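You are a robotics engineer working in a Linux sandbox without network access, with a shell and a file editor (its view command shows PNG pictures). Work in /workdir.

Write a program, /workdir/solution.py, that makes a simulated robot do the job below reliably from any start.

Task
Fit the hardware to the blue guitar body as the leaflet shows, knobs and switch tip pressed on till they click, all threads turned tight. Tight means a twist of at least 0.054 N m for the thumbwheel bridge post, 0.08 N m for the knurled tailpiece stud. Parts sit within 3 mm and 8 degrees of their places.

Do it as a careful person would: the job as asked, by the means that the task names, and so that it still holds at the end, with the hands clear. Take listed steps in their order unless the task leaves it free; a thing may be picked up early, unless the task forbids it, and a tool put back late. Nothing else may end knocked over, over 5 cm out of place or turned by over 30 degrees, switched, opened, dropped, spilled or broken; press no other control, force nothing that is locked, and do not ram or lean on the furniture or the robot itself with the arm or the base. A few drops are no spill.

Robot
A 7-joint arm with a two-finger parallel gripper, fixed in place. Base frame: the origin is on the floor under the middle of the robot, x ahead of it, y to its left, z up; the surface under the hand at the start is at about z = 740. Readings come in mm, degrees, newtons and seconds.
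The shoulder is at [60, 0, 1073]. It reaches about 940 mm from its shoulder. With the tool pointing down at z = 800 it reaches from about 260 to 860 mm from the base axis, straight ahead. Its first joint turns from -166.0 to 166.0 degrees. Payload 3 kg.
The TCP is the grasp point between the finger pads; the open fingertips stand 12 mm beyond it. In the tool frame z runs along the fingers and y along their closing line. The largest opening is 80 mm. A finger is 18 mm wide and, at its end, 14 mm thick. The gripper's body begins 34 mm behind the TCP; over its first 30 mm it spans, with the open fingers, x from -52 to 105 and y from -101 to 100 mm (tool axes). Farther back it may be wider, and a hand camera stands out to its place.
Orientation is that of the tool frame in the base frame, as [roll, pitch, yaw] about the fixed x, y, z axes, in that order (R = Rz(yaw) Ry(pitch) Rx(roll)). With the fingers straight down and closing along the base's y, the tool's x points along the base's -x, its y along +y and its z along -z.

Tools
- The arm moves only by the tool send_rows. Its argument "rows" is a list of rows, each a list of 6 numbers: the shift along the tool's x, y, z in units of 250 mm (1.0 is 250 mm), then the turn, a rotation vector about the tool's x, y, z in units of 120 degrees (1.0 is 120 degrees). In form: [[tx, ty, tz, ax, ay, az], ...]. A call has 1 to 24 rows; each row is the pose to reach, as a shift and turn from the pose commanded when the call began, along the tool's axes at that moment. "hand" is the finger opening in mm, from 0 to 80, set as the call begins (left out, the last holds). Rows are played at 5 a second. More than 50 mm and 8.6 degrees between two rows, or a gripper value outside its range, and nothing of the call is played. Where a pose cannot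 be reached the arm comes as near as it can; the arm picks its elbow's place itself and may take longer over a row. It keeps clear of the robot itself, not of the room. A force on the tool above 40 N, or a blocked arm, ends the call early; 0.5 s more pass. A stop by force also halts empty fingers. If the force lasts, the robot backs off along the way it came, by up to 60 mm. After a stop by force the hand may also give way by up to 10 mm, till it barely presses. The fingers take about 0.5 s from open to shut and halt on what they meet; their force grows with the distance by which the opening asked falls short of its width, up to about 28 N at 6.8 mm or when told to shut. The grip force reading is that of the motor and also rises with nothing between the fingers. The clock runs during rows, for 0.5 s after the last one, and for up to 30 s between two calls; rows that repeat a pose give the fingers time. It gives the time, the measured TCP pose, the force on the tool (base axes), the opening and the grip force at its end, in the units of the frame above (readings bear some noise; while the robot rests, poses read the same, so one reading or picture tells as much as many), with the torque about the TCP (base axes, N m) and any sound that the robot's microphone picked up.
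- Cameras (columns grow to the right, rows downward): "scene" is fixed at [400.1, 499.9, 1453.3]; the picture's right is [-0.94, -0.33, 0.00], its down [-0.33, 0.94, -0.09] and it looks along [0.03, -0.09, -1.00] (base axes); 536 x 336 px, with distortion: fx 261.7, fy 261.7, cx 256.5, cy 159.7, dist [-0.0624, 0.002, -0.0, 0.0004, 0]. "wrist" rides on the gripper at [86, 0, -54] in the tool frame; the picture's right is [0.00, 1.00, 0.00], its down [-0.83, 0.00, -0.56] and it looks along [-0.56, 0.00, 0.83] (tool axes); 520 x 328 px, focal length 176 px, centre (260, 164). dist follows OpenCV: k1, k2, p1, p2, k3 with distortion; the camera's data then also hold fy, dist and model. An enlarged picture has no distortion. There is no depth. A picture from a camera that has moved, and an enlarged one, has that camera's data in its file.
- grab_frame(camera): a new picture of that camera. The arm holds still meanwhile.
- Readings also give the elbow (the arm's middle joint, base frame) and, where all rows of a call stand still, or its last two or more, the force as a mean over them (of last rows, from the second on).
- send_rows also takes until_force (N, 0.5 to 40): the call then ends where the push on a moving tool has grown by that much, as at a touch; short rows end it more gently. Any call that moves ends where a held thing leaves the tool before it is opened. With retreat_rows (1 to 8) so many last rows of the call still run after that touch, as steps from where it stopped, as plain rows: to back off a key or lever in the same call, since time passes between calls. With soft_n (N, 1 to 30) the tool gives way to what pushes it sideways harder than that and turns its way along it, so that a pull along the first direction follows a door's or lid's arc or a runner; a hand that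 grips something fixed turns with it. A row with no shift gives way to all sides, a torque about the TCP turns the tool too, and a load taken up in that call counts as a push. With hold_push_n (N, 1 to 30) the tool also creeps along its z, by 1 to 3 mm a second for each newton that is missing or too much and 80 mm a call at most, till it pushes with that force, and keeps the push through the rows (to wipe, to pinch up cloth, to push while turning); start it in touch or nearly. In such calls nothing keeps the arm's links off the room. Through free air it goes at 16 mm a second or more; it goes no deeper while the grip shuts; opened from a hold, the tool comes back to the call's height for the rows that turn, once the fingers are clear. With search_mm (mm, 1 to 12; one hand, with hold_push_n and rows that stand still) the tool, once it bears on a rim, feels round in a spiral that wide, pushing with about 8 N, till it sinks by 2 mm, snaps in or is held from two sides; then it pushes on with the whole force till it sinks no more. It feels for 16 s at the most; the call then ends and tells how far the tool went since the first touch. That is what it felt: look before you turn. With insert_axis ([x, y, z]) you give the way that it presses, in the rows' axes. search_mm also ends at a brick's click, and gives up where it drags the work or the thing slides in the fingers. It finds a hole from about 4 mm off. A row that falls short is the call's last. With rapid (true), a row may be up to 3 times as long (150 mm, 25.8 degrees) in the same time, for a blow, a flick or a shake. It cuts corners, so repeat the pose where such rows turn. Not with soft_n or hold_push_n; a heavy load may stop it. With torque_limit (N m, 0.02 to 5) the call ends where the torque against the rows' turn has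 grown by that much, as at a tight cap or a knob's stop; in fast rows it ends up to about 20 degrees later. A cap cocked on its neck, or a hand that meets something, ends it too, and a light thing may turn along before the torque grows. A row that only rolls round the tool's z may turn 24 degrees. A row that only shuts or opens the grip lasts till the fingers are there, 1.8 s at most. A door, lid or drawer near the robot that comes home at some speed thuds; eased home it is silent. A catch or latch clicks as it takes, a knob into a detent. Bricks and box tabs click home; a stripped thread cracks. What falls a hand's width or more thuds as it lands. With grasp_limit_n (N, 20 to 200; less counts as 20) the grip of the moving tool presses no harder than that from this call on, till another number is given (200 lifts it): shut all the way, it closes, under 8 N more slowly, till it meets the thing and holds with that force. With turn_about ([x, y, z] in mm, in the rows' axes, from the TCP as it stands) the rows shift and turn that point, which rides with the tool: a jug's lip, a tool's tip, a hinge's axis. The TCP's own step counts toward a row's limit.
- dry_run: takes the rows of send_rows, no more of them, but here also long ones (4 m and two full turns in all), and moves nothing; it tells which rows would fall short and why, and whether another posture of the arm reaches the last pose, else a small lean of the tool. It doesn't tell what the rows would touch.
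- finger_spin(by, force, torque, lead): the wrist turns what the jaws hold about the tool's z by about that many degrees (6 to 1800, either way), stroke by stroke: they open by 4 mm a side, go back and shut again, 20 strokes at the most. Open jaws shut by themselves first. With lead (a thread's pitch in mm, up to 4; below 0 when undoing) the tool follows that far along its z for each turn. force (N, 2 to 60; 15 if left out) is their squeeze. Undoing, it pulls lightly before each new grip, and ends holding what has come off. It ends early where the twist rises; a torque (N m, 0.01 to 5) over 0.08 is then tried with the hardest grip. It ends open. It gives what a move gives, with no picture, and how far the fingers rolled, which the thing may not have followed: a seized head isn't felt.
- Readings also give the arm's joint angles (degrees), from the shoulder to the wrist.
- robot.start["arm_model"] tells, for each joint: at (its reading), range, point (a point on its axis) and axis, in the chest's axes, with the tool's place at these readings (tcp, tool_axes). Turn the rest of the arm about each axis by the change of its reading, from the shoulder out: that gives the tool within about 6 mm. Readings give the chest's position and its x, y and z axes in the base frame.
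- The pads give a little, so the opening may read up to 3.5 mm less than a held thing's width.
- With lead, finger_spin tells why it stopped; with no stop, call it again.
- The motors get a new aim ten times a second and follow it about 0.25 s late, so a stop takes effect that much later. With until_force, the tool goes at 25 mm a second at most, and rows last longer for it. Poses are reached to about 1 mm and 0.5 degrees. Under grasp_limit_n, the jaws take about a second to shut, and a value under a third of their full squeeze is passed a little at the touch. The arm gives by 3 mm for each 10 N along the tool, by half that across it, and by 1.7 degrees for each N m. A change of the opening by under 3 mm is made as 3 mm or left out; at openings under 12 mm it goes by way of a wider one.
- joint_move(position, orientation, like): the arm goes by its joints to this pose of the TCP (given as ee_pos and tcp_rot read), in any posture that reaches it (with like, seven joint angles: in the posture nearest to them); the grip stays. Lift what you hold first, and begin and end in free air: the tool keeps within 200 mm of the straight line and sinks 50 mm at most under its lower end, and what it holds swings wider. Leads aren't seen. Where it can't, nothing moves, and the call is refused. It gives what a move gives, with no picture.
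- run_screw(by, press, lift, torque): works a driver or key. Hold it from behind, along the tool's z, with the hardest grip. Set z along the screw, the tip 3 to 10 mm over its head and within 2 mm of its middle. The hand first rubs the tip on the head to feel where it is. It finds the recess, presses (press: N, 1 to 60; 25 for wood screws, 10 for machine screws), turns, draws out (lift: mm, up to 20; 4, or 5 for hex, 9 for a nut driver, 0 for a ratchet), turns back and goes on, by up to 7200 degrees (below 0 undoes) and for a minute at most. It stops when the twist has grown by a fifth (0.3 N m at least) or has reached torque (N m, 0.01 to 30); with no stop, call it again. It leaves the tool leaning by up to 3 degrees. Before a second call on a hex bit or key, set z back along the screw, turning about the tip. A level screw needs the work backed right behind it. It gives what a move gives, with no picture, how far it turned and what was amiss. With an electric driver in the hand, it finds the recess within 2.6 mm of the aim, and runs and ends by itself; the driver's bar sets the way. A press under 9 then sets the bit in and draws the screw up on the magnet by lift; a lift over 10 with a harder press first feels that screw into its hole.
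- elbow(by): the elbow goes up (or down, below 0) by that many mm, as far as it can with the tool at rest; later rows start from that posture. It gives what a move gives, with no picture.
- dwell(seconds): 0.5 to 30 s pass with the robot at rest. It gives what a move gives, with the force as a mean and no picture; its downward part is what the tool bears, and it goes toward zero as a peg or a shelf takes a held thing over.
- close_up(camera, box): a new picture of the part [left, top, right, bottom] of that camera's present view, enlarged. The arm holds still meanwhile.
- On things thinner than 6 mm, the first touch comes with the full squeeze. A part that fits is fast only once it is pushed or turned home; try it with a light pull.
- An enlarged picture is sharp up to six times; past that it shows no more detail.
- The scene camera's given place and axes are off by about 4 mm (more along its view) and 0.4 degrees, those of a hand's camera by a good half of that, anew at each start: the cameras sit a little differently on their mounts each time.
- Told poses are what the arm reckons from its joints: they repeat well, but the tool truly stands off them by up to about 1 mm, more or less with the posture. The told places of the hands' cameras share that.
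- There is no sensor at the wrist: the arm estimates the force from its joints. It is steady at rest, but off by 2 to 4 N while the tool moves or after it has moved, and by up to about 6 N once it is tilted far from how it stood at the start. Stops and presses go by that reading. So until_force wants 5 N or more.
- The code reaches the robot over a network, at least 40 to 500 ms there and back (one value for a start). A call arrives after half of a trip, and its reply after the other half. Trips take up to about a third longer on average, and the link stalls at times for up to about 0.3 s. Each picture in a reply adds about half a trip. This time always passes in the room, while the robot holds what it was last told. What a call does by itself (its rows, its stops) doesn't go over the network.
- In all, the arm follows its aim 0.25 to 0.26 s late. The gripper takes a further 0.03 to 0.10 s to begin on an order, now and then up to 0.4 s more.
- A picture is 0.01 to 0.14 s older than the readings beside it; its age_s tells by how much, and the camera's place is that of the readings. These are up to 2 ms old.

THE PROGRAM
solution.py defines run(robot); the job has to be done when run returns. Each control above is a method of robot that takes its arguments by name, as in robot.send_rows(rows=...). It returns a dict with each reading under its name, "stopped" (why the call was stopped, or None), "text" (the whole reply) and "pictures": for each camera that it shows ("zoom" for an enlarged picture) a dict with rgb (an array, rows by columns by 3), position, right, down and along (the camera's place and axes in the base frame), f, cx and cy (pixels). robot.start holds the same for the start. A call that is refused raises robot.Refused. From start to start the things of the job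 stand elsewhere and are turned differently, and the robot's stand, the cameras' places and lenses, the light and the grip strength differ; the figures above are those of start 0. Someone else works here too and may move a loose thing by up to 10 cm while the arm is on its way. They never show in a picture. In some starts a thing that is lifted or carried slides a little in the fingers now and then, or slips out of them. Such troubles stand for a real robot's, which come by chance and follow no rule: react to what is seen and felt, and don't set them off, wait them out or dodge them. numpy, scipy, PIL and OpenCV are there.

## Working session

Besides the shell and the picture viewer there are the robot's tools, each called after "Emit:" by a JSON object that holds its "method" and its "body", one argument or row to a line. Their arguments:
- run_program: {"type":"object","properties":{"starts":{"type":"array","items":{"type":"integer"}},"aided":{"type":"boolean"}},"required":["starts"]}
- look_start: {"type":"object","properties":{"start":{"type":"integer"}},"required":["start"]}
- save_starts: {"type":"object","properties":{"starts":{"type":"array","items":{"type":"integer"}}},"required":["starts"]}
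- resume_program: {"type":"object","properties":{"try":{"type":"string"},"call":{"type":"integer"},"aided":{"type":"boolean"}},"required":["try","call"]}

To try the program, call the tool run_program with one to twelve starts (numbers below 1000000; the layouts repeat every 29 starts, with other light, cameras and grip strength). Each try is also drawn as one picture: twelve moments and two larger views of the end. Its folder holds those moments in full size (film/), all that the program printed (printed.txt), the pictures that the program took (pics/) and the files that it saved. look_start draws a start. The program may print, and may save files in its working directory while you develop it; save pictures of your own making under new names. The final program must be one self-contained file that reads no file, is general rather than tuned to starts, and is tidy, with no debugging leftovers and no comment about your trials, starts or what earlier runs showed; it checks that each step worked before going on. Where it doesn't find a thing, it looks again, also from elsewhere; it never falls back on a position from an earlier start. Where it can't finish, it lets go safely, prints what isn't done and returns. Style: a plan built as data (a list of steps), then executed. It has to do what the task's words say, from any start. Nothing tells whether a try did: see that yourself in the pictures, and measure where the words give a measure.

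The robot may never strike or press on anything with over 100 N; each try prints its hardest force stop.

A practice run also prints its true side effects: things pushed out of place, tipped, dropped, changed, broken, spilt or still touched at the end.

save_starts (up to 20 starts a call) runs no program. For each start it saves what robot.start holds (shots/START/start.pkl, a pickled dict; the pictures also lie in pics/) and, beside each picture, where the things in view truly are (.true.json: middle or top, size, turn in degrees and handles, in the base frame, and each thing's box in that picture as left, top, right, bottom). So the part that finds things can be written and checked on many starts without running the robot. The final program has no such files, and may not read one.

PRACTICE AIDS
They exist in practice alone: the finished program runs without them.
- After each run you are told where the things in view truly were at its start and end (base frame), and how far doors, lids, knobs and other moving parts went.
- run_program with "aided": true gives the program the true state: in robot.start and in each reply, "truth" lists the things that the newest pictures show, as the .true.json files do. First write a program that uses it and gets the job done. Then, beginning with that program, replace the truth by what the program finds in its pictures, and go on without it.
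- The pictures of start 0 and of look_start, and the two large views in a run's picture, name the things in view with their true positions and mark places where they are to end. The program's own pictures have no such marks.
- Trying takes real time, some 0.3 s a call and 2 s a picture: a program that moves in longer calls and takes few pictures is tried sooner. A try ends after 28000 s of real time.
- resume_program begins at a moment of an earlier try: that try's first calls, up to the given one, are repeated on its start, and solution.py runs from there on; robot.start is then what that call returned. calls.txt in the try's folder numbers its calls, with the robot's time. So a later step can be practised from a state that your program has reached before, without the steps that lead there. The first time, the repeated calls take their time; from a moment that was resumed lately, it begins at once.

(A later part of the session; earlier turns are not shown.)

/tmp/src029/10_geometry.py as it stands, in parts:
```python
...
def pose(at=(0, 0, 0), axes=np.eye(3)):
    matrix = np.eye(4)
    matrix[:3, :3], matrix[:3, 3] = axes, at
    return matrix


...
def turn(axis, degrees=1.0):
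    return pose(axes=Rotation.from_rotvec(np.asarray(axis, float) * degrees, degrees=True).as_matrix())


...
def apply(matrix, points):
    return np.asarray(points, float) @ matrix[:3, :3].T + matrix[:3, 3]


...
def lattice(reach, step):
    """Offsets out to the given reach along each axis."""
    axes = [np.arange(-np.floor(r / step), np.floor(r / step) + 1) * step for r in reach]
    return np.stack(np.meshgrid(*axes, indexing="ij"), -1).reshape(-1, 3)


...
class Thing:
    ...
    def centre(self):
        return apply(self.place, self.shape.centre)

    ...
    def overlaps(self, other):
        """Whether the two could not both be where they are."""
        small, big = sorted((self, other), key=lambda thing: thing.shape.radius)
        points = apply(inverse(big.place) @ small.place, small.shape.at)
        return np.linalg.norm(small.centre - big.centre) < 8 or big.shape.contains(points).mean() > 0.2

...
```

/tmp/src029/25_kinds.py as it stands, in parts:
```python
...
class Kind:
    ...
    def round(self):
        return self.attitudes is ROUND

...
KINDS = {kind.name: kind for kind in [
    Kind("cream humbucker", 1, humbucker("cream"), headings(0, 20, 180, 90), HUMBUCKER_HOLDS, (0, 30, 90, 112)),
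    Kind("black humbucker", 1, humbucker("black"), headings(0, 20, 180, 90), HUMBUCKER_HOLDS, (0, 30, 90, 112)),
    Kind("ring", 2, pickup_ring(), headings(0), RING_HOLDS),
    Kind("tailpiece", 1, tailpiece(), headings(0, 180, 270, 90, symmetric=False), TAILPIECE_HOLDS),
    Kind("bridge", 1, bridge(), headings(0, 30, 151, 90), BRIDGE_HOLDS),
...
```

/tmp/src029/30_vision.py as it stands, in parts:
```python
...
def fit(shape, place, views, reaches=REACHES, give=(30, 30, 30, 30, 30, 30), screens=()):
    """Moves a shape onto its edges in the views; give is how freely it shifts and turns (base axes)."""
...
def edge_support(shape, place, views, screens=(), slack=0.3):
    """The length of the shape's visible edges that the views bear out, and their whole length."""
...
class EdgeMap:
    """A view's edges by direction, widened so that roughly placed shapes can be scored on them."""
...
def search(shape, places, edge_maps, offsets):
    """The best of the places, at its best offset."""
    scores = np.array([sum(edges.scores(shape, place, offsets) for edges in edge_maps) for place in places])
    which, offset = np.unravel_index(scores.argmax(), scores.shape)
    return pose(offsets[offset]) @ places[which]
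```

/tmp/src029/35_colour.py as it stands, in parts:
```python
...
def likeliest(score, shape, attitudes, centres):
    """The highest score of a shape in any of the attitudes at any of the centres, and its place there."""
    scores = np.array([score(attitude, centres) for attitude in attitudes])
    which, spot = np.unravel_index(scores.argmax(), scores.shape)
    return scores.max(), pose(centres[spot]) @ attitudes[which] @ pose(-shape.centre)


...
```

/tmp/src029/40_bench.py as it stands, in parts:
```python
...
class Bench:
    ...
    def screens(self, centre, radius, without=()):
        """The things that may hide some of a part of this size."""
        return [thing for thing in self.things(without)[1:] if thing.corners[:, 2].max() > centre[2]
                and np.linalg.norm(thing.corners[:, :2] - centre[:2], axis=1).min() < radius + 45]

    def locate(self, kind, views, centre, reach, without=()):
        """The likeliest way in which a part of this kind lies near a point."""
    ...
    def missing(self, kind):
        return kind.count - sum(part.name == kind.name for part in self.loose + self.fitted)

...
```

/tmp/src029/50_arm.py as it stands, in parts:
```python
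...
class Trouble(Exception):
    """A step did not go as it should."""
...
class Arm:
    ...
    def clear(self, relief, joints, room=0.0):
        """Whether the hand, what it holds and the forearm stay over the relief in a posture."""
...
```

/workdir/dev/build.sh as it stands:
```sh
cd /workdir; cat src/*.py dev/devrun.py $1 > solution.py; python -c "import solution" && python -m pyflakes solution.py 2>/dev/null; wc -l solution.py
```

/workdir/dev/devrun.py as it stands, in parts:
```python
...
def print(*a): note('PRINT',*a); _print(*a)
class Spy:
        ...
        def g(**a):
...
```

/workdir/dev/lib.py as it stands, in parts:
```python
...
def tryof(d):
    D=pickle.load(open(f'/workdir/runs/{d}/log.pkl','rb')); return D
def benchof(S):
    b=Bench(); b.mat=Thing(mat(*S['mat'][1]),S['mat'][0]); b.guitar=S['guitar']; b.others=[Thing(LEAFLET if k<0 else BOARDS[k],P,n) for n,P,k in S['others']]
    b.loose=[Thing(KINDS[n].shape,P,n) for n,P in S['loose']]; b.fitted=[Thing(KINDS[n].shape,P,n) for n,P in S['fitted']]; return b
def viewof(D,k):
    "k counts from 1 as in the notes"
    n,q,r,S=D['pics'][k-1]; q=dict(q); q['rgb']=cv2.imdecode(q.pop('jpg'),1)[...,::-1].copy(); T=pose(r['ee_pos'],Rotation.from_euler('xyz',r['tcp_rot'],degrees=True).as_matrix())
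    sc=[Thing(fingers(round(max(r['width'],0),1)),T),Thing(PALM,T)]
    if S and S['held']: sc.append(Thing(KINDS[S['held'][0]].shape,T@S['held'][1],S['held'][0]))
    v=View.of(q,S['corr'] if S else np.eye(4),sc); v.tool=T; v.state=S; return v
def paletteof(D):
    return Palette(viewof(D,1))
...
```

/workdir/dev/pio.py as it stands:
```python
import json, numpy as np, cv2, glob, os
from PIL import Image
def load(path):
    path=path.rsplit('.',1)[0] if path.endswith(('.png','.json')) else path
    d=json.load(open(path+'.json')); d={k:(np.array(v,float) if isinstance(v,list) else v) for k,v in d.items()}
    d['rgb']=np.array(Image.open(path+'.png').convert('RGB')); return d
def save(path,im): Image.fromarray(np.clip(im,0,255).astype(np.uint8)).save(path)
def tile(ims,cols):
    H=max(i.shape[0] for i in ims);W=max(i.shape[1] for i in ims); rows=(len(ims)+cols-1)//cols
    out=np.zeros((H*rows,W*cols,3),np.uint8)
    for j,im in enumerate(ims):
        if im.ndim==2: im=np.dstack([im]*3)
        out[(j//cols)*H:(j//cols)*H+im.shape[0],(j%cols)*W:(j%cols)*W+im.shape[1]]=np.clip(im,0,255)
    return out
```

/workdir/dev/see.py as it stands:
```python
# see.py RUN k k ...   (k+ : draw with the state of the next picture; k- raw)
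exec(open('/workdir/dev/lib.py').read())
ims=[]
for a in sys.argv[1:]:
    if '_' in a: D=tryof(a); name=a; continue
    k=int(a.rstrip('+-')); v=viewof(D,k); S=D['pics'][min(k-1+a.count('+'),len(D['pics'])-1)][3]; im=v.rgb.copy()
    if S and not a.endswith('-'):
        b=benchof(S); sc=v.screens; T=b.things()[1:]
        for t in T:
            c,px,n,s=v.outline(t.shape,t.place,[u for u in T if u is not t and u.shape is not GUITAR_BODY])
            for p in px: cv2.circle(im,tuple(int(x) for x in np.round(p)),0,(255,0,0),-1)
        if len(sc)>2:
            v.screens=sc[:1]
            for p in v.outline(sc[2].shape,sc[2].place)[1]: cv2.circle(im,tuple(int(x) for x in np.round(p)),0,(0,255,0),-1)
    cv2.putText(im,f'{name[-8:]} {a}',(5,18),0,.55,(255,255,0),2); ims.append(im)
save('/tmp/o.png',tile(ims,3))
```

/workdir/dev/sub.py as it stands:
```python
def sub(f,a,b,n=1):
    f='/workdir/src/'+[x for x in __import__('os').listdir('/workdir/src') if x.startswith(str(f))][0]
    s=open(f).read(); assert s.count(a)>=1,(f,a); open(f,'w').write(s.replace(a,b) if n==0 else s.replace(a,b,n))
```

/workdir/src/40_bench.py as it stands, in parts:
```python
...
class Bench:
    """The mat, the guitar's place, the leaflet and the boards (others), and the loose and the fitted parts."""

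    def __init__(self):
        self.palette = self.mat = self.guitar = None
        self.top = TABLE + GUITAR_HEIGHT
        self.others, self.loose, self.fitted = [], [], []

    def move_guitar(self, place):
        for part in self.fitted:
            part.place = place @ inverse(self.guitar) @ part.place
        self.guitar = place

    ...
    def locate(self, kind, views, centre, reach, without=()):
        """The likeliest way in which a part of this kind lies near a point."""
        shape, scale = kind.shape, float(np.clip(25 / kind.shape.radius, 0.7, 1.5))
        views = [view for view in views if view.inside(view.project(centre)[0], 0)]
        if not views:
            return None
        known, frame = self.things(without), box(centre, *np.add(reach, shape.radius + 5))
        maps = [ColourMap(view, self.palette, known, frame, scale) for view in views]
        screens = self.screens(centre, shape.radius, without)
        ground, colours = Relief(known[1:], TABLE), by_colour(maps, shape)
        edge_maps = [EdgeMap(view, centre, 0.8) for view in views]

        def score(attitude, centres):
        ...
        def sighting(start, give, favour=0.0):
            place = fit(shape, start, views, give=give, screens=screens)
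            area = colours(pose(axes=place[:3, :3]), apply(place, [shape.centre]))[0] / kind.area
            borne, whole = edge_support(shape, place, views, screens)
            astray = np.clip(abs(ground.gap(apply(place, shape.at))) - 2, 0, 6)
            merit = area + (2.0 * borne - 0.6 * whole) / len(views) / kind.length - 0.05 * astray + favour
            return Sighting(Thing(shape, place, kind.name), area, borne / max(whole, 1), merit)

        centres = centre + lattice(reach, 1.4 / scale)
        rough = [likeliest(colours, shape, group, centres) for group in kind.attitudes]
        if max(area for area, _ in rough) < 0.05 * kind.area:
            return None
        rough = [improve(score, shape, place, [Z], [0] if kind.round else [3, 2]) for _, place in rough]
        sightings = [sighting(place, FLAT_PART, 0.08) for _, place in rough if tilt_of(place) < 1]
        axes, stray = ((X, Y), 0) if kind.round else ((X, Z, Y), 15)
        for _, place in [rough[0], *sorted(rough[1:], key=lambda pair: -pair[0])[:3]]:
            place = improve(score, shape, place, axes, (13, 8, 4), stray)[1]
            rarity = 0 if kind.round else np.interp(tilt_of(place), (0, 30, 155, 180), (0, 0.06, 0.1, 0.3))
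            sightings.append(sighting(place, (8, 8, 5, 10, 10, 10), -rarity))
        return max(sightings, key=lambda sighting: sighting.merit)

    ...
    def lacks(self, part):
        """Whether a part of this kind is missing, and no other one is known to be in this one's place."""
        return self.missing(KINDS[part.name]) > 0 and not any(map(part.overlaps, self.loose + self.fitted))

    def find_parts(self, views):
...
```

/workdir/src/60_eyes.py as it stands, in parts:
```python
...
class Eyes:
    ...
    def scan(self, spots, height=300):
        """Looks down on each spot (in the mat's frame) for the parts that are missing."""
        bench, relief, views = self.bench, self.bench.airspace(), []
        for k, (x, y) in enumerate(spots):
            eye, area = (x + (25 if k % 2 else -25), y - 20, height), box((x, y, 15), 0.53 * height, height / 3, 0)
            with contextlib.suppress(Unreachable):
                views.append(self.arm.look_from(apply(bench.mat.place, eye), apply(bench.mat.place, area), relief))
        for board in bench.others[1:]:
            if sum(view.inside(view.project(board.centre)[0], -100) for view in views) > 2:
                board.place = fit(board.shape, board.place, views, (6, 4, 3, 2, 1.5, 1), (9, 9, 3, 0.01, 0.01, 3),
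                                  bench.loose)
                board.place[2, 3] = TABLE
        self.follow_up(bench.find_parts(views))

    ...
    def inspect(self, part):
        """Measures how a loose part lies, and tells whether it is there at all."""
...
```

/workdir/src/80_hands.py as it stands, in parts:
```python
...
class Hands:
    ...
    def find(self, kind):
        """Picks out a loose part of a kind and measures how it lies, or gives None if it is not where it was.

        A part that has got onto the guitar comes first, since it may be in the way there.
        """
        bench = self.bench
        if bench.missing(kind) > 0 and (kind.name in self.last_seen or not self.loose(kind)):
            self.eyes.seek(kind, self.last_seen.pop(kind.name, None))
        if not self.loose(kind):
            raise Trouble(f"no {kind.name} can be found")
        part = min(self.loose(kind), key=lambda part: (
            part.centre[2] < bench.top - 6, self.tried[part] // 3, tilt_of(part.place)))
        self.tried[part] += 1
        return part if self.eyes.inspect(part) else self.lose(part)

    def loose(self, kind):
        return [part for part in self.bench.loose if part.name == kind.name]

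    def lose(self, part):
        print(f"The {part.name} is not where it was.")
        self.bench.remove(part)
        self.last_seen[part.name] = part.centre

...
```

View /tmp/o.png

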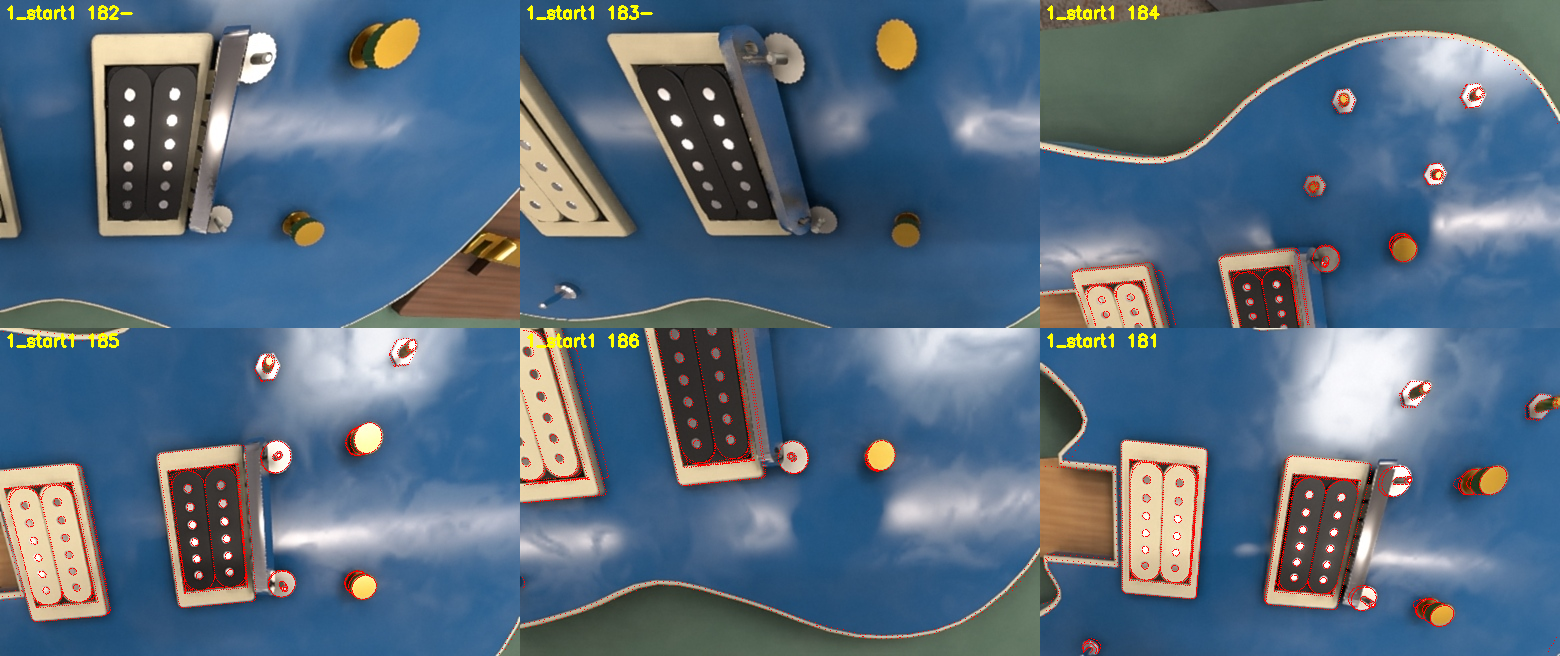

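```bash
cd /workdir && sed -n '/    def scores(self, shape, place/,/^def search/p' src/30_vision.py | head -30; sed -n '/^def search/,$p' src/30_vision.py | head -14; cat > /tmp/t1.py <<'EOF'
exec(open('/workdir/dev/lib.py').read())
D=tryof('031_start1'); pal=paletteof(D)
k=KINDS['bridge']
def rl(p): return round(np.degrees(np.arctan2(-p[2,0],p[2,2])))
for pics in ((182,183),(283,284),(184,185,186)):
  V=[viewof(D,i) for i in pics]; b=benchof(V[0].state); b.palette=pal; b.loose=[p for p in b.loose if p.name!='bridge']
  for c,r in (((360,468,794),11),((352,479,794),20)):
    t=time.time(); g=b.locate(k,V,np.array(c,float),(r,r,10),[]); print(pics,r,g and (rl(g.part.place),g.part.centre.round(1),np.round([g.area,g.edges,g.merit],2)),round(time.time()-t,1))
EOF
OMP_NUM_THREADS=1 python /tmp/t1.py
```

```text
    def scores(self, shape, place, offsets):
        """The shape's score at each offset from a place."""
        chosen, pixels, normals, _ = self.view.outline(shape, place)
        angles = np.arctan2(normals[:, 1], normals[:, 0])
        layers = np.round(angles * self.DIRECTIONS / np.pi).astype(int) % self.DIRECTIONS
        weights = shape.length[chosen]
        centre = apply(place, shape.centre)
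        moves = self.cells(self.view.project(centre + offsets)[0]) - self.cells(self.view.project(centre)[0])
        low, high = np.floor(moves.min(0)).astype(int), np.ceil(moves.max(0)).astype(int) + 1
        pad = int(max(np.abs(low).max(), np.abs(high).max())) + 1
        if self.pad < pad:
            self.pad, self.padded = pad, np.pad(self.layers, ((0, 0), (pad, pad), (pad, pad)))
        windows = np.lib.stride_tricks.sliding_window_view(self.padded, (high - low)[::-1], (1, 2))
        column, row = (np.round(self.cells(pixels)).astype(int) + low + self.pad).T
        total = np.tensordot(weights.astype(np.float32), windows[layers, row, column], 1)
        return ndimage.map_coordinates(total, (moves - low).T[::-1], order=1, mode="nearest")


def search(shape, places, edge_maps, offsets):
def search(shape, places, edge_maps, offsets):
    """The best of the places, at its best offset."""
    scores = np.array([sum(edges.scores(shape, place, offsets) for edges in edge_maps) for place in places])
    which, offset = np.unravel_index(scores.argmax(), scores.shape)
    return pose(offsets[offset]) @ places[which]
(182, 183) 11 (97, array([361.7, 463.1, 808.1]), array([0.12, 0.31, 0.04])) 1.6
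(182, 183) 20 (148, array([367.1, 461.9, 806. ]), array([0.12, 0.38, 0.1 ])) 1.7
(283, 284) 11 (115, array([362.6, 464.5, 807.6]), array([0.17, 0.32, 0.11])) 1.7
(283, 284) 20 (111, array([362.6, 463.3, 808.4]), array([0.16, 0.39, 0.18])) 1.9
(184, 185, 186) 11 (79, array([362.5, 465.4, 806. ]), array([0.17, 0.43, 0.11])) 2.4
(184, 185, 186) 20 (83, array([362.9, 466.3, 805. ]), array([ 0.16,  0.43, -0.01])) 2.7
```

```bash
cd /workdir && cat > /tmp/t1.py <<'EOF'
exec(open('/workdir/dev/lib.py').read())
D=tryof('031_start1'); pal=paletteof(D)
k=KINDS['bridge']; sh=k.shape
def rl(p): return round(np.degrees(np.arctan2(-p[2,0],p[2,2])))
for pics in ((182,183),(283,284),(184,185,186)):
  V=[viewof(D,i) for i in pics]; b=benchof(V[0].state); b.palette=pal; b.loose=[p for p in b.loose if p.name!='bridge']
  c=apply(b.guitar,(-48.5,0,10)); t=time.time(); E=[EdgeMap(v,c,0.8) for v in V]; off=lattice((25,25,6),1.2); R=[]
  sc=b.screens(c,50)
  for roll in range(-180,180,15):
    P=[pose(c)@pose(axes=b.guitar[:3,:3])@turn(Z,y)@turn(Y,roll)@pose(-sh.centre) for y in range(-12,13,3)]
    p=fit(sh,search(sh,P,E,off),V,give=(8,8,5,10,10,10),screens=sc); bo,wh=edge_support(sh,p,V,sc)
    R.append((round((2*bo-0.6*wh)/len(V)/k.length,2),round(bo/wh,2),roll,rl(p),apply(p,sh.centre).round(1)))
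  print(pics,round(time.time()-t,1)); [print('  ',r) for r in sorted(R,key=lambda r:-r[0])[:4]]
EOF
OMP_NUM_THREADS=1 python /tmp/t1.py
```

```text
(182, 183) 4.1
   (np.float64(0.34), np.float64(0.63), 135, 117, array([359.5, 467.9, 794.5]))
   (np.float64(0.33), np.float64(0.62), 105, 116, array([359.5, 467.9, 794.5]))
   (np.float64(0.33), np.float64(0.62), 120, 116, array([359.5, 467.9, 794.5]))
   (np.float64(0.16), np.float64(0.5), -180, 176, array([359.9, 467.4, 789.1]))
(283, 284) 4.1
   (np.float64(0.33), np.float64(0.62), 120, 116, array([359.7, 468.2, 794.1]))
   (np.float64(0.33), np.float64(0.62), 135, 116, array([359.7, 468.2, 794.1]))
   (np.float64(0.21), np.float64(0.5), 105, 113, array([359.9, 468.1, 793.6]))
   (np.float64(0.2), np.float64(0.55), -180, 176, array([360.3, 467.9, 788.9]))
(184, 185, 186) 4.8
   (np.float64(0.19), np.float64(0.55), 120, 114, array([359.6, 468. , 794.8]))
   (np.float64(0.16), np.float64(0.54), -120, -129, array([357.8, 469.3, 786. ]))
   (np.float64(0.14), np.float64(0.52), -180, 175, array([358.5, 468.4, 786. ]))
   (np.float64(0.14), np.float64(0.51), -150, -145, array([359.1, 468.5, 794.5]))
```

```bash
cd /workdir && python - <<'EOF'
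exec(open('/workdir/dev/sub.py').read())
sub(40,'''        centres = centre + lattice(reach, 1.4 / scale)
        rough = [likeliest(colours, shape, group, centres) for group in kind.attitudes]
        if max(area for area, _ in rough) < 0.05 * kind.area:
            return None
''','''        centres, glossy = centre + lattice(reach, 1.4 / scale), centre[2] > self.top - 6
        rough = [likeliest(score if glossy else colours, shape, group, centres) for group in kind.attitudes]
        if not glossy and max(area for area, _ in rough) < 0.05 * kind.area:
            return None
''')
sub(40,'''        """The likeliest way in which a part of this kind lies near a point."""''','''        """The likeliest way in which a part of this kind lies near a point.

        Colours lead the search, except on the glossy guitar, whose blue the bright parts take on.
        """''')
EOF
cat > /tmp/t1.py <<'EOF'
exec(open('/workdir/dev/lib.py').read())
D=tryof('031_start1'); pal=paletteof(D)
k=KINDS['bridge']
def rl(p): return round(np.degrees(np.arctan2(-p[2,0],p[2,2])))
for pics in ((182,183),(283,284),(184,185,186)):
  V=[viewof(D,i) for i in pics]; b=benchof(V[0].state); b.palette=pal; b.loose=[p for p in b.loose if p.name!='bridge']
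  for c,r in (((360,468,794),11),((352,479,794),11),((352,479,805),11),((352,479,794),20)):
    t=time.time(); g=b.locate(k,V,np.array(c,float),(r,r,10),[]); print(pics,r,g and (rl(g.part.place),g.part.centre.round(1),np.round([g.area,g.edges,g.merit],2)),round(time.time()-t,1))
EOF
OMP_NUM_THREADS=1 python /tmp/t1.py
```

```text
(182, 183) 11 (98, array([359.3, 462.4, 804.1]), array([0.12, 0.43, 0.11])) 2.2
(182, 183) 11 (0, array([361.7, 469.9, 793.4]), array([ 0.05,  0.25, -0.08])) 2.1
(182, 183) 11 (80, array([365.5, 463.7, 805.8]), array([0.13, 0.28, 0.03])) 2.1
(182, 183) 20 (96, array([361.4, 463.2, 806.7]), array([0.13, 0.31, 0.06])) 3.6
(283, 284) 11 (115, array([362.5, 464.4, 807.4]), array([0.17, 0.31, 0.09])) 3.3
(283, 284) 11 (114, array([363.2, 463.7, 808.2]), array([0.17, 0.31, 0.1 ])) 3.6
(283, 284) 11 (156, array([366.6, 465.9, 808.8]), array([0.13, 0.34, 0.05])) 3.6
(283, 284) 20 (115, array([362.6, 464.4, 807.6]), array([0.17, 0.31, 0.1 ])) 5.2
(184, 185, 186) 11 (174, array([362. , 462.9, 817. ]), array([0.21, 0.28, 0.02])) 4.7
(184, 185, 186) 11 (83, array([362.6, 466. , 805. ]), array([ 0.16,  0.43, -0.02])) 4.5
(184, 185, 186) 11 (79, array([364.2, 467.1, 806.2]), array([0.15, 0.42, 0.16])) 4.4
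(184, 185, 186) 20 (79, array([362.6, 465.7, 806.7]), array([ 0.17,  0.46, -0.02])) 6.4
```

```bash
cd /workdir && python - <<'EOF'
exec(open('/workdir/dev/sub.py').read())
sub(40,'''        centres, glossy = centre + lattice(reach, 1.4 / scale), centre[2] > self.top - 6
        rough = [likeliest(score if glossy else colours, shape, group, centres) for group in kind.attitudes]
        if not glossy and max(area for area, _ in rough) < 0.05 * kind.area:
            return None
''','''        centres = centre + lattice(reach, 1.4 / scale)
        rough = [likeliest(colours, shape, group, centres) for group in kind.attitudes]
        if max(area for area, _ in rough) < 0.05 * kind.area:
            return None
''')
sub(40,'''        """The likeliest way in which a part of this kind lies near a point.

        Colours lead the search, except on the glossy guitar, whose blue the bright parts take on.
        """''','''        """The likeliest way in which a part of this kind lies near a point."""''')
sub(40,'''    """The mat, the guitar's place, the leaflet and the boards (others), and the loose and the fitted parts."""''','''    """The mat, the guitar's place, the leaflet and the boards (others), and the loose and the fitted parts.

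    Decoys are finds that a close look did not bear out.
    """''')
sub(40,"self.others, self.loose, self.fitted = [], [], []","self.others, self.loose, self.fitted, self.decoys = [], [], [], []")
sub(40,'''        """Whether a part of this kind is missing, and no other one is known to be in this one's place."""
        return self.missing(KINDS[part.name]) > 0 and not any(map(part.overlaps, self.loose + self.fitted))
''','''        """Whether a part of this kind is missing, and may be where this one is."""
        return (self.missing(KINDS[part.name]) > 0 and not any(map(part.overlaps, self.loose + self.fitted))
                and sum(part.name == decoy.name and part.overlaps(decoy) for decoy in self.decoys) < 2)
''')
sub(80,'''        if not self.loose(kind):
            raise Trouble(f"no {kind.name} can be found")
''','''        if not self.loose(kind):
            bench.decoys.clear()
            raise Trouble(f"no {kind.name} can be found")
''')
sub(80,'''        return part if self.eyes.inspect(part) else self.lose(part)
''','''        with contextlib.suppress(Unreachable):
            if self.eyes.inspect(part):
                return part
        bench.decoys.append(part)
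        return self.lose(part)
''')
EOF
grep -v '^ ' runs/031_start4/notes.txt | awk '/STEP 15/{f=1} f' | grep -v 'register\|measured' | awk '/pick tip 86/{g=1} g' | cut -c1-170 | head -24; sh dev/build.sh; cat dev/sum.sh
```

```text
#1697 p296 t2440 pick tip 86 w 10 (0 0 12) 24 cost 2.2 tool [-0.56 0 -0.83] held [0.79 0 -0.61] [-7.9 -0 17.3] park None
#1703 p297 t2448 glance [0.4 0.4 0] 36 81
#1716 p299 t2468 grip [1.2 -0 0.2] [-0 -1.2 -0] (0.49 0.45)
#1721 p300 t2474 lowered [0.3 -0.6] 20.8
#1722 p300 t2479 at call < feel_round < press < carry_out < _carry2
#1722 p300 t2479 PRINT Trouble: the tip slipped out of the fingers.
#1722 p300 t2479 PRINT The tip is not where it was.
#1732 p302 t2490 STEP 15 tip rss 363
#1739 p304 t2497 confirm tip [0.9 -2.3 -7] [1 0.7 0] 41 143
#1754 p307 t2515 found tip [548 457 788] 85 1.61
#1762 p309 t2524 inspect tip ([547.8 457.2 787.6] 89 [1.04 0.78 1.88])
#1762 p309 t2524 pick tip 89 w 10 (0 0 12) 24 cost 0.7 tool [-0.24 0 -0.97] held [0.97 0 -0.26] [-11.1 -0 12.7] park 0
#1768 p310 t2537 glance [-0.1 0.3 -0] 65 76
#1781 p311 t2554 grip [-9.1 0 2.9] [0 7.1 0] (0.27 0.66)
#1793 p313 t2569 inspect tip ([384.6 570.6 790.8] 0 [0.56 0.89 1.77])
#1793 p313 t2569 pick tip 0 w 10 (0 0 9) 24 cost 0 tool [0 -0 -1] held [0 0 -1] [0 -0 15] park None
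#1798 p314 t2574 glance [-0.1 0.3 0] 67 76
#1810 p316 t2590 grip [-0.4 -0.1 -0.1] [-0 0.6 0] (0.83 0.84)
#1815 p317 t2597 heard snap
#1816 p317 t2598 lowered [-0.7 -0] 8.3
#1816 p317 t2598 pressed 8.3 True
#1825 p319 t2607 confirm tip [-0.3 -0 -0.7] [-0.4 0.2 0] 124 158
#1826 p319 t2611 PRINT undone ()
#1826 p319 t2611 END cpu 196 rss 363
2672 solution.py
#!/bin/sh
# sum.sh RUN : one line per start with steps reached and troubles
for d in $(ls -d /workdir/runs/$1_start* | sort -V); do
 echo "== ${d##*/} $(grep -E 'END' $d/notes.txt) stops40: $(grep -c 'passed its limit' $d/mycalls.txt)"
 awk '/STEP/{s=$5} /PRINT|CRASH/{n=$1" "$2; $1=$2=$3=$4=""; printf "  %s s%s%s\n", n, s, $0}' $d/notes.txt | sed 's/  */ /g; s/Trouble: //' | cut -c1-130 | head -${2:-12}
done
```

Emit:
{"method": "run_program", "body": {
  "starts": [49,50,52,53,55,56]
}}

```text
start 49: the program ran to its end; ended at 1718 s after 1059 calls; force stops 0; side effects: none; picture: runs/032_start49/film.png
truly, at the start (base frame, mm): blue guitar body middle [537.0, 343.0, 771.0], turned -45.0 degrees; cream humbucker middle [697.0, 94.0, 763.0], turned 166.0 degrees; pickup ring middle [791.0, 153.0, 752.0], turned -43.0 degrees; black humbucker middle [780.0, -9.0, 763.0], turned -135.0 degrees; pickup ring middle [843.0, 104.0, 752.0], turned -43.0 degrees; guitar bridge middle [423.0, 617.0, 754.0], turned 168.0 degrees; gold tailpiece middle [313.0, 617.0, 763.0], turned -45.0 degrees; switch washer middle [665.0, 13.0, 758.0], turned -43.0 degrees; thumbwheel bridge post middle [235.0, 568.0, 761.0], turned -45.0 degrees; knurled tailpiece stud middle [325.0, 563.0, 761.0], turned 133.0 degrees; thumbwheel bridge post middle [178.0, 561.0, 752.0], turned 153.0 degrees; knurled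 tailpiece stud middle [324.0, 430.0, 748.0], turned 75.0 degrees; gold volume knob middle [339.0, 523.0, 756.0], turned 127.0 degrees; black tone knob middle [230.0, 391.0, 752.0], turned 128.0 degrees; gold volume knob middle [308.0, 695.0, 751.0], turned 5.0 degrees; black tone knob middle [296.0, 470.0, 756.0], turned 2.0 degrees
truly, at the end (base frame, mm): blue guitar body middle [536.0, 343.0, 771.0], turned -45.0 degrees; cream humbucker middle [601.0, 282.0, 780.0], turned 135.0 degrees; pickup ring middle [601.0, 282.0, 787.0], turned -45.0 degrees; black humbucker middle [534.0, 348.0, 780.0], turned -45.0 degrees; pickup ring middle [534.0, 348.0, 787.0], turned -45.0 degrees; guitar bridge middle [503.0, 379.0, 795.0], turned 135.0 degrees; gold tailpiece middle [470.0, 412.0, 792.0], turned -45.0 degrees; switch washer middle [701.0, 313.0, 785.0], turned -7.0 degrees; thumbwheel bridge post middle [529.0, 404.0, 789.0], turned -57.0 degrees; knurled tailpiece stud middle [498.0, 441.0, 787.0], turned -126.0 degrees; thumbwheel bridge post middle [477.0, 352.0, 789.0], turned 5.0 degrees; knurled tailpiece stud middle [440.0, 383.0, 787.0], turned -146.0 degrees; gold volume knob middle [447.0, 318.0, 793.0], turned 94.0 degrees; black tone knob middle [352.0, 356.0, 793.0], turned 116.0 degrees; gold volume knob middle [401.0, 302.0, 793.0], turned -42.0 degrees; black tone knob middle [396.0, 369.0, 793.0], turned -15.0 degrees
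Trouble: the ring does not show under the fingers.
The ring is not where it was.
All the hardware is fitted.

start 50: the program ran to its end; ended at 1854 s after 981 calls; force stops 0; side effects: none; picture: runs/032_start50/film.png
truly, at the start (base frame, mm): blue guitar body middle [573.0, -51.0, 771.0], turned -92.0 degrees; cream humbucker middle [404.0, -427.0, 763.0], turned 177.0 degrees; pickup ring middle [618.0, -349.0, 752.0], turned -90.0 degrees; black humbucker middle [516.0, -403.0, 763.0], turned 110.0 degrees; pickup ring middle [639.0, -447.0, 752.0], turned 32.0 degrees; guitar bridge middle [553.0, 253.0, 763.0], turned 55.0 degrees; gold tailpiece middle [575.0, 352.0, 755.0], turned -65.0 degrees; switch washer middle [430.0, -355.0, 758.0], turned -90.0 degrees; thumbwheel bridge post middle [689.0, 372.0, 752.0], turned 108.0 degrees; knurled tailpiece stud middle [399.0, 332.0, 761.0], turned 51.0 degrees; thumbwheel bridge post middle [430.0, 371.0, 752.0], turned 63.0 degrees; knurled tailpiece stud middle [449.0, 307.0, 761.0], turned 9.0 degrees; gold volume knob middle [481.0, 370.0, 751.0], turned -35.0 degrees; black tone knob middle [414.0, 251.0, 756.0], turned -89.0 degrees; gold volume knob middle [410.0, 207.0, 756.0], turned 131.0 degrees; black tone knob middle [461.0, 252.0, 756.0], turned -89.0 degrees
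truly, at the end (base frame, mm): blue guitar body middle [572.0, -50.0, 771.0], turned -91.0 degrees; cream humbucker middle [573.0, -139.0, 780.0], turned -91.0 degrees; pickup ring middle [573.0, -139.0, 787.0], turned -91.0 degrees; black humbucker middle [574.0, -45.0, 780.0], turned 89.0 degrees; pickup ring middle [575.0, -45.0, 787.0], turned 89.0 degrees; guitar bridge middle [576.0, -1.0, 795.0], turned 89.0 degrees; gold tailpiece middle [576.0, 46.0, 792.0], turned -91.0 degrees; switch washer middle [663.0, -191.0, 785.0], turned -54.0 degrees; thumbwheel bridge post middle [539.0, -1.0, 789.0], turned 173.0 degrees; knurled tailpiece stud middle [618.0, 45.0, 787.0], turned 57.0 degrees; thumbwheel bridge post middle [613.0, -3.0, 789.0], turned 174.0 degrees; knurled tailpiece stud middle [536.0, 47.0, 787.0], turned 143.0 degrees; gold volume knob middle [450.0, 21.0, 793.0], turned -94.0 degrees; black tone knob middle [456.0, 93.0, 793.0], turned -110.0 degrees; gold volume knob middle [494.0, -2.0, 793.0], turned 93.0 degrees; black tone knob middle [495.0, 70.0, 793.0], turned -108.0 degrees
All the hardware is fitted.

start 52: the program ran to its end; ended at 1935 s after 1167 calls; force stops 0; side effects: none; picture: runs/032_start52/film.png
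truly, at the start (base frame, mm): blue guitar body middle [542.0, -102.0, 771.0], turned -89.0 degrees; cream humbucker middle [503.0, -399.0, 763.0], turned -90.0 degrees; pickup ring middle [629.0, -389.0, 752.0], turned 171.0 degrees; black humbucker middle [522.0, -521.0, 760.0], turned 75.0 degrees; pickup ring middle [646.0, -517.0, 751.0], turned 44.0 degrees; guitar bridge middle [653.0, 177.0, 755.0], turned -25.0 degrees; gold tailpiece middle [683.0, 317.0, 750.0], turned -103.0 degrees; switch washer middle [430.0, -405.0, 758.0], turned -90.0 degrees; thumbwheel bridge post middle [641.0, 255.0, 761.0], turned 161.0 degrees; knurled tailpiece stud middle [418.0, 161.0, 761.0], turned -67.0 degrees; thumbwheel bridge post middle [434.0, 222.0, 761.0], turned 3.0 degrees; knurled tailpiece stud middle [492.0, 298.0, 761.0], turned 87.0 degrees; gold volume knob middle [573.0, 233.0, 756.0], turned 47.0 degrees; black tone knob middle [440.0, 323.0, 747.0], turned -32.0 degrees; gold volume knob middle [572.0, 325.0, 752.0], turned -1.0 degrees; black tone knob middle [476.0, 175.0, 756.0], turned 70.0 degrees
truly, at the end (base frame, mm): blue guitar body middle [541.0, -101.0, 771.0], turned -89.0 degrees; cream humbucker middle [545.0, -190.0, 780.0], turned -89.0 degrees; pickup ring middle [543.0, -96.0, 787.0], turned -89.0 degrees; black humbucker middle [543.0, -96.0, 780.0], turned 91.0 degrees; pickup ring middle [545.0, -190.0, 787.0], turned -89.0 degrees; guitar bridge middle [543.0, -53.0, 795.0], turned -89.0 degrees; gold tailpiece middle [542.0, -5.0, 792.0], turned -89.0 degrees; switch washer middle [637.0, -238.0, 785.0], turned -51.0 degrees; thumbwheel bridge post middle [505.0, -54.0, 789.0], turned 149.0 degrees; knurled tailpiece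 stud middle [501.0, -6.0, 787.0], turned 98.0 degrees; thumbwheel bridge post middle [579.0, -53.0, 789.0], turned 138.0 degrees; knurled tailpiece stud middle [583.0, -4.0, 787.0], turned -32.0 degrees; gold volume knob middle [460.0, -56.0, 793.0], turned 11.0 degrees; black tone knob middle [419.0, 37.0, 793.0], turned -92.0 degrees; gold volume knob middle [416.0, -35.0, 793.0], turned 112.0 degrees; black tone knob middle [459.0, 16.0, 793.0], turned 54.0 degrees
Trouble: the cream humbucker slipped out of the fingers.
The cream humbucker is not where it was.
Trouble: the tailpiece slipped out of the fingers.
The tailpiece is not where it was.
Trouble: the guitar is not where it was.
All the hardware is fitted.

start 53: the program ran to its end; ended at 1797 s after 1074 calls; force stops 0; side effects: none; picture: runs/032_start53/film.png
truly, at the start (base frame, mm): blue guitar body middle [533.0, 376.0, 771.0], turned -46.0 degrees; cream humbucker middle [712.0, 169.0, 763.0], turned -43.0 degrees; pickup ring middle [790.0, 226.0, 752.0], turned -45.0 degrees; black humbucker middle [735.0, 38.0, 763.0], turned -152.0 degrees; pickup ring middle [876.0, 182.0, 753.0], turned -14.0 degrees; guitar bridge middle [435.0, 638.0, 747.0], turned 145.0 degrees; gold tailpiece middle [290.0, 614.0, 761.0], turned 165.0 degrees; switch washer middle [661.0, 88.0, 758.0], turned -45.0 degrees; thumbwheel bridge post middle [319.0, 529.0, 752.0], turned -130.0 degrees; knurled tailpiece stud middle [260.0, 510.0, 761.0], turned 28.0 degrees; thumbwheel bridge post middle [392.0, 676.0, 761.0], turned -163.0 degrees; knurled tailpiece stud middle [164.0, 601.0, 761.0], turned 144.0 degrees; gold volume knob middle [215.0, 556.0, 756.0], turned 83.0 degrees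; black tone knob middle [126.0, 562.0, 751.0], turned 156.0 degrees; gold volume knob middle [212.0, 619.0, 756.0], turned 132.0 degrees; black tone knob middle [292.0, 740.0, 753.0], turned -142.0 degrees
truly, at the end (base frame, mm): blue guitar body middle [533.0, 376.0, 771.0], turned -46.0 degrees; cream humbucker middle [597.0, 313.0, 780.0], turned -46.0 degrees; pickup ring middle [530.0, 383.0, 787.0], turned -47.0 degrees; black humbucker middle [531.0, 383.0, 780.0], turned -46.0 degrees; pickup ring middle [597.0, 313.0, 787.0], turned 134.0 degrees; guitar bridge middle [502.0, 412.0, 795.0], turned -46.0 degrees; gold tailpiece middle [469.0, 446.0, 792.0], turned -46.0 degrees; switch washer middle [697.0, 341.0, 785.0], turned -39.0 degrees; thumbwheel bridge post middle [475.0, 386.0, 789.0], turned -27.0 degrees; knurled tailpiece stud middle [439.0, 418.0, 787.0], turned 57.0 degrees; thumbwheel bridge post middle [528.0, 438.0, 789.0], turned 28.0 degrees; knurled tailpiece stud middle [498.0, 475.0, 787.0], turned -146.0 degrees; gold volume knob middle [397.0, 339.0, 793.0], turned 45.0 degrees; black tone knob middle [394.0, 406.0, 793.0], turned 123.0 degrees; gold volume knob middle [444.0, 354.0, 793.0], turned 100.0 degrees; black tone knob middle [350.0, 394.0, 793.0], turned -100.0 degrees
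Trouble: the black knob slipped out of the fingers.
The black knob is not where it was.
All the hardware is fitted.

start 55: the program ran to its end; ended at 2325 s after 1445 calls; force stops 0; side effects: none; picture: runs/032_start55/film.png
truly, at the start (base frame, mm): blue guitar body middle [530.0, 352.0, 771.0], turned -45.0 degrees; cream humbucker middle [709.0, 144.0, 763.0], turned -45.0 degrees; pickup ring middle [790.0, 226.0, 752.0], turned -45.0 degrees; black humbucker middle [759.0, 93.0, 763.0], turned -45.0 degrees; pickup ring middle [844.0, 145.0, 752.0], turned -164.0 degrees; guitar bridge middle [424.0, 684.0, 755.0], turned -20.0 degrees; gold tailpiece middle [358.0, 776.0, 749.0], turned -144.0 degrees; switch washer middle [661.0, 88.0, 758.0], turned -45.0 degrees; thumbwheel bridge post middle [208.0, 671.0, 748.0], turned -135.0 degrees; knurled tailpiece stud middle [238.0, 450.0, 752.0], turned 73.0 degrees; thumbwheel bridge post middle [338.0, 617.0, 761.0], turned 94.0 degrees; knurled tailpiece stud middle [213.0, 475.0, 752.0], turned -58.0 degrees; gold volume knob middle [170.0, 626.0, 751.0], turned 60.0 degrees; black tone knob middle [307.0, 761.0, 752.0], turned -151.0 degrees; gold volume knob middle [157.0, 576.0, 756.0], turned 129.0 degrees; black tone knob middle [253.0, 488.0, 756.0], turned 140.0 degrees
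truly, at the end (base frame, mm): blue guitar body middle [529.0, 352.0, 771.0], turned -45.0 degrees; cream humbucker middle [593.0, 291.0, 780.0], turned -45.0 degrees; pickup ring middle [593.0, 291.0, 787.0], turned -45.0 degrees; black humbucker middle [526.0, 358.0, 780.0], turned -45.0 degrees; pickup ring middle [527.0, 357.0, 787.0], turned 135.0 degrees; guitar bridge middle [497.0, 388.0, 795.0], turned -45.0 degrees; gold tailpiece middle [425.0, 754.0, 749.0], turned -143.0 degrees; switch washer middle [661.0, 88.0, 758.0], turned -45.0 degrees; thumbwheel bridge post middle [471.0, 361.0, 789.0], turned -85.0 degrees; knurled tailpiece stud middle [434.0, 393.0, 787.0], turned -83.0 degrees; thumbwheel bridge post middle [523.0, 414.0, 789.0], turned -76.0 degrees; knurled tailpiece stud middle [492.0, 451.0, 787.0], turned -15.0 degrees; black tone knob middle [341.0, 597.0, 761.0], turned -89.0 degrees; gold volume knob middle [157.0, 576.0, 756.0], turned 129.0 degrees; black tone knob middle [253.0, 488.0, 756.0], turned 140.0 degrees; switch tip middle [728.0, 26.0, 757.0], turned 54.0 degrees
The tailpiece is not where it was.
Trouble: the tailpiece does not show under the fingers.
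The tailpiece is not where it was.
The tailpiece is not where it was.
The tailpiece is not where it was.
Trouble: no tailpiece can be found.
The tailpiece is not where it was.
Trouble: there is no way to grip the tailpiece.
Trouble: there is no way to grip the tailpiece.
The tailpiece is not where it was.
Trouble: no tailpiece can be found.
Trouble: there is no way to grip the tailpiece.
The tailpiece is not where it was.
Trouble: there is no way to grip the tailpiece.
Not done: tailpiece, gold knob, gold knob, black knob, black knob, washer, tip.

start 56: the program ran to its end; ended at 1848 s after 1075 calls; force stops 1, the hardest at 40 N; side effects: none; picture: runs/032_start56/film.png
truly, at the start (base frame, mm): blue guitar body middle [482.0, 359.0, 771.0], turned -43.0 degrees; cream humbucker middle [637.0, 76.0, 763.0], turned -43.0 degrees; pickup ring middle [727.0, 186.0, 752.0], turned 169.0 degrees; black humbucker middle [674.0, 10.0, 763.0], turned 51.0 degrees; pickup ring middle [762.0, 62.0, 752.0], turned 129.0 degrees; guitar bridge middle [325.0, 627.0, 755.0], turned 133.0 degrees; gold tailpiece middle [242.0, 617.0, 763.0], turned -45.0 degrees; switch washer middle [592.0, 19.0, 758.0], turned -43.0 degrees; thumbwheel bridge post middle [205.0, 636.0, 761.0], turned -12.0 degrees; knurled tailpiece stud middle [65.0, 551.0, 752.0], turned 33.0 degrees; thumbwheel bridge post middle [133.0, 584.0, 752.0], turned 129.0 degrees; knurled tailpiece stud middle [59.0, 495.0, 752.0], turned -27.0 degrees; gold volume knob middle [137.0, 523.0, 756.0], turned 51.0 degrees; black tone knob middle [180.0, 421.0, 756.0], turned -94.0 degrees; gold volume knob middle [271.0, 530.0, 756.0], turned -1.0 degrees; black tone knob middle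 [187.0, 477.0, 756.0], turned -45.0 degrees
truly, at the end (base frame, mm): blue guitar body middle [482.0, 358.0, 771.0], turned -42.0 degrees; cream humbucker middle [550.0, 300.0, 780.0], turned -42.0 degrees; pickup ring middle [550.0, 300.0, 787.0], turned 138.0 degrees; black humbucker middle [479.0, 363.0, 780.0], turned 138.0 degrees; pickup ring middle [479.0, 363.0, 787.0], turned 137.0 degrees; guitar bridge middle [448.0, 392.0, 795.0], turned 138.0 degrees; gold tailpiece middle [413.0, 424.0, 792.0], turned -43.0 degrees; switch washer middle [648.0, 334.0, 785.0], turned -4.0 degrees; thumbwheel bridge post middle [473.0, 420.0, 789.0], turned 88.0 degrees; knurled tailpiece stud middle [385.0, 394.0, 787.0], turned 93.0 degrees; thumbwheel bridge post middle [423.0, 365.0, 789.0], turned -152.0 degrees; knurled tailpiece stud middle [440.0, 455.0, 787.0], turned -58.0 degrees; gold volume knob middle [394.0, 330.0, 793.0], turned 18.0 degrees; black tone knob middle [341.0, 379.0, 793.0], turned -110.0 degrees; gold volume knob middle [348.0, 313.0, 793.0], turned -19.0 degrees; black tone knob middle [298.0, 364.0, 793.0], turned -68.0 degrees
Trouble: the washer does not go onto its seat.
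All the hardware is fitted.
```

```bash
cd /workdir; sh dev/sum.sh 032
```

```text
== 032_start49 #1059 p178 t1718 END cpu 135 rss 350 stops40: 0
 #179 p41 s2 the ring does not show under the fingers.
 #238 p53 s3 The ring is not where it was.
 #1059 p178 s15 All the hardware is fitted.
== 032_start50 #981 p160 t1854 END cpu 112 rss 300 stops40: 0
 #981 p160 s15 All the hardware is fitted.
== 032_start52 #1167 p196 t1935 END cpu 150 rss 2479 stops40: 0
 #136 p31 s1 the cream humbucker slipped out of the fingers.
 #136 p31 s1 The cream humbucker is not where it was.
 #717 p108 s9 the tailpiece slipped out of the fingers.
 #717 p108 s9 The tailpiece is not where it was.
 #1045 p169 s14 the guitar is not where it was.
 #1167 p196 s15 All the hardware is fitted.
== 032_start53 #1074 p177 t1797 END cpu 148 rss 338 stops40: 0
 #845 p130 s12 the black knob slipped out of the fingers.
 #845 p130 s12 The black knob is not where it was.
 #1074 p177 s15 All the hardware is fitted.
== 032_start55 #1445 p290 t2325 END cpu 401 rss 494 stops40: 0
 #668 p96 s9 The tailpiece is not where it was.
 #700 p104 s9 the tailpiece does not show under the fingers.
 #717 p108 s9 The tailpiece is not where it was.
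 #779 p121 s9 The tailpiece is not where it was.
 #798 p126 s9 The tailpiece is not where it was.
 #935 p161 s9 no tailpiece can be found.
 #1083 p199 s9 The tailpiece is not where it was.
 #1110 p206 s9 there is no way to grip the tailpiece.
 #1185 p225 s9 there is no way to grip the tailpiece.
 #1196 p227 s9 The tailpiece is not where it was.
 #1327 p262 s9 no tailpiece can be found.
 #1395 p279 s9 there is no way to grip the tailpiece.
== 032_start56 #1075 p178 t1847 END cpu 138 rss 336 stops40: 1
 #952 p152 s14 the washer does not go onto its seat.
 #1075 p178 s15 All the hardware is fitted.
```

```bash
cd /workdir && grep -v '^ ' runs/032_start55/notes.txt | awk '/found tailpiece/{print} /STEP 9/{f=1} f' | uniq | grep -v 'register\|measured' | awk '!/found/ || /tailpiece/' | cut -c1-170 | head -48; python dev/see.py 032_start55 95 96 102 103 104 107 108 200 201
```

```text
#76 p20 t104 found tailpiece [360 776 747] 84 0.8
#668 p96 t1209 STEP 9 tailpiece rss 351
#668 p96 t1209 PRINT The tailpiece is not where it was.
#675 p98 t1217 confirm tailpiece [-2.3 0 6.6] [-3.4 -0.8 -1] 85 768
#687 p101 t1231 found tailpiece [359 775 749] 88 0.95
#695 p103 t1244 inspect tailpiece ([359 775.8 749] 89 [0.55 0.59 0.98])
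#695 p103 t1244 pick tailpiece 89 w 12 (-2 20 6) 26 cost 1.4 tool [-0.25 -0.18 -0.95] held [-0 -1 -0] [20.7 6 5.1] park 90
#700 p104 t1255 glance [0.4 -0.2 -0] 5 461
#700 p104 t1255 at pick < fetch < carry_out < _carry2
#700 p104 t1255 PRINT Trouble: the tailpiece does not show under the fingers.
#709 p106 t1266 STEP 9 tailpiece rss 351
#717 p108 t1277 inspect tailpiece None
#717 p108 t1277 PRINT The tailpiece is not where it was.
#725 p110 t1285 confirm tailpiece [0.2 3.4 -4.7] [-0.9 -0.3 0.2] 54 444
#737 p113 t1300 found tailpiece [426 753 749] 89 0.84
#744 p115 t1318 inspect tailpiece ([424.9 752.8 748] 96 [0.48 0.6 0.83])
#753 p117 t1330 inspect tailpiece ([425.1 752.5 747.9] 96 [0.51 0.51 0.78])
#760 p119 t1341 inspect black knob ([307.2 760.6 752.3] 85 [0.3 0.71 0.94])
#760 p119 t1341 pick black knob 85 w 24.8 (0 0 7) 38.8 cost 0.6 tool [-0.09 -0 -1] held [-1 0 -0] [7.1 -0 8.3] park 90
#765 p120 t1353 glance [0.3 0.1 0] 126 142
#775 p121 t1367 grip [0.9 -0.4 0.6] [0 -0.2 -0] (0.69 0.5)
#779 p121 t1374 PRINT The tailpiece is not where it was.
#786 p123 t1382 confirm tailpiece [1.4 2.4 -5.6] [0.4 0.6 -0.3] 43 420
#798 p126 t1394 found tailpiece [426 753 748] 88 0.99
#798 p126 t1394 PRINT The tailpiece is not where it was.
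#806 p128 t1407 confirm tailpiece [1.2 2.5 -7.1] [-0.5 0.6 -0.3] 36 299
#935 p161 t1559 at find < fetch < carry_out < _carry2
#935 p161 t1559 PRINT Trouble: no tailpiece can be found.
#945 p163 t1605 STEP 9 tailpiece rss 489
#952 p165 t1612 confirm tailpiece [1.2 2.3 -7.1] [-0 0.1 -0.6] 44 399
#1066 p195 t1737 found tailpiece [426 753 749] 89 0.88
#1074 p197 t1780 inspect tailpiece ([427 752.9 749.6] 86 [0.45 0.49 0.75])
#1083 p199 t1790 inspect tailpiece ([425.6 753.1 754.5] 105 [0.39 0.34 0.38])
#1083 p199 t1790 PRINT The tailpiece is not where it was.
#1091 p201 t1801 confirm tailpiece [1.1 2.2 -6.7] [-0.5 -0.1 -0.2] 41 399
#1103 p204 t1813 found tailpiece [426 753 749] 88 0.96
#1110 p206 t1824 inspect tailpiece ([425.9 752.3 748.8] 93 [0.48 0.6 0.92])
#1110 p206 t1824 at make_room < fetch < carry_out < _carry2
#1110 p206 t1824 PRINT Trouble: there is no way to grip the tailpiece.
#1169 p221 t1902 found tailpiece [428 754 750] 77 0.77
#1169 p221 t1902 STEP 9 tailpiece rss 489
#1177 p223 t1933 inspect tailpiece ([424.7 752.3 748.5] 100 [0.55 0.45 0.7])
#1185 p225 t1942 inspect tailpiece ([425 752.5 748.5] 98 [0.5 0.47 0.69])
#1185 p225 t1942 at make_room < fetch < carry_out < _carry2
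#1185 p225 t1942 PRINT Trouble: there is no way to grip the tailpiece.
#1196 p227 t1958 STEP 9 tailpiece rss 489
#1196 p227 t1958 PRINT The tailpiece is not where it was.
#1203 p229 t1967 confirm tailpiece [1.2 2.2 -5.1] [0 0.3 -1] 61 464
```

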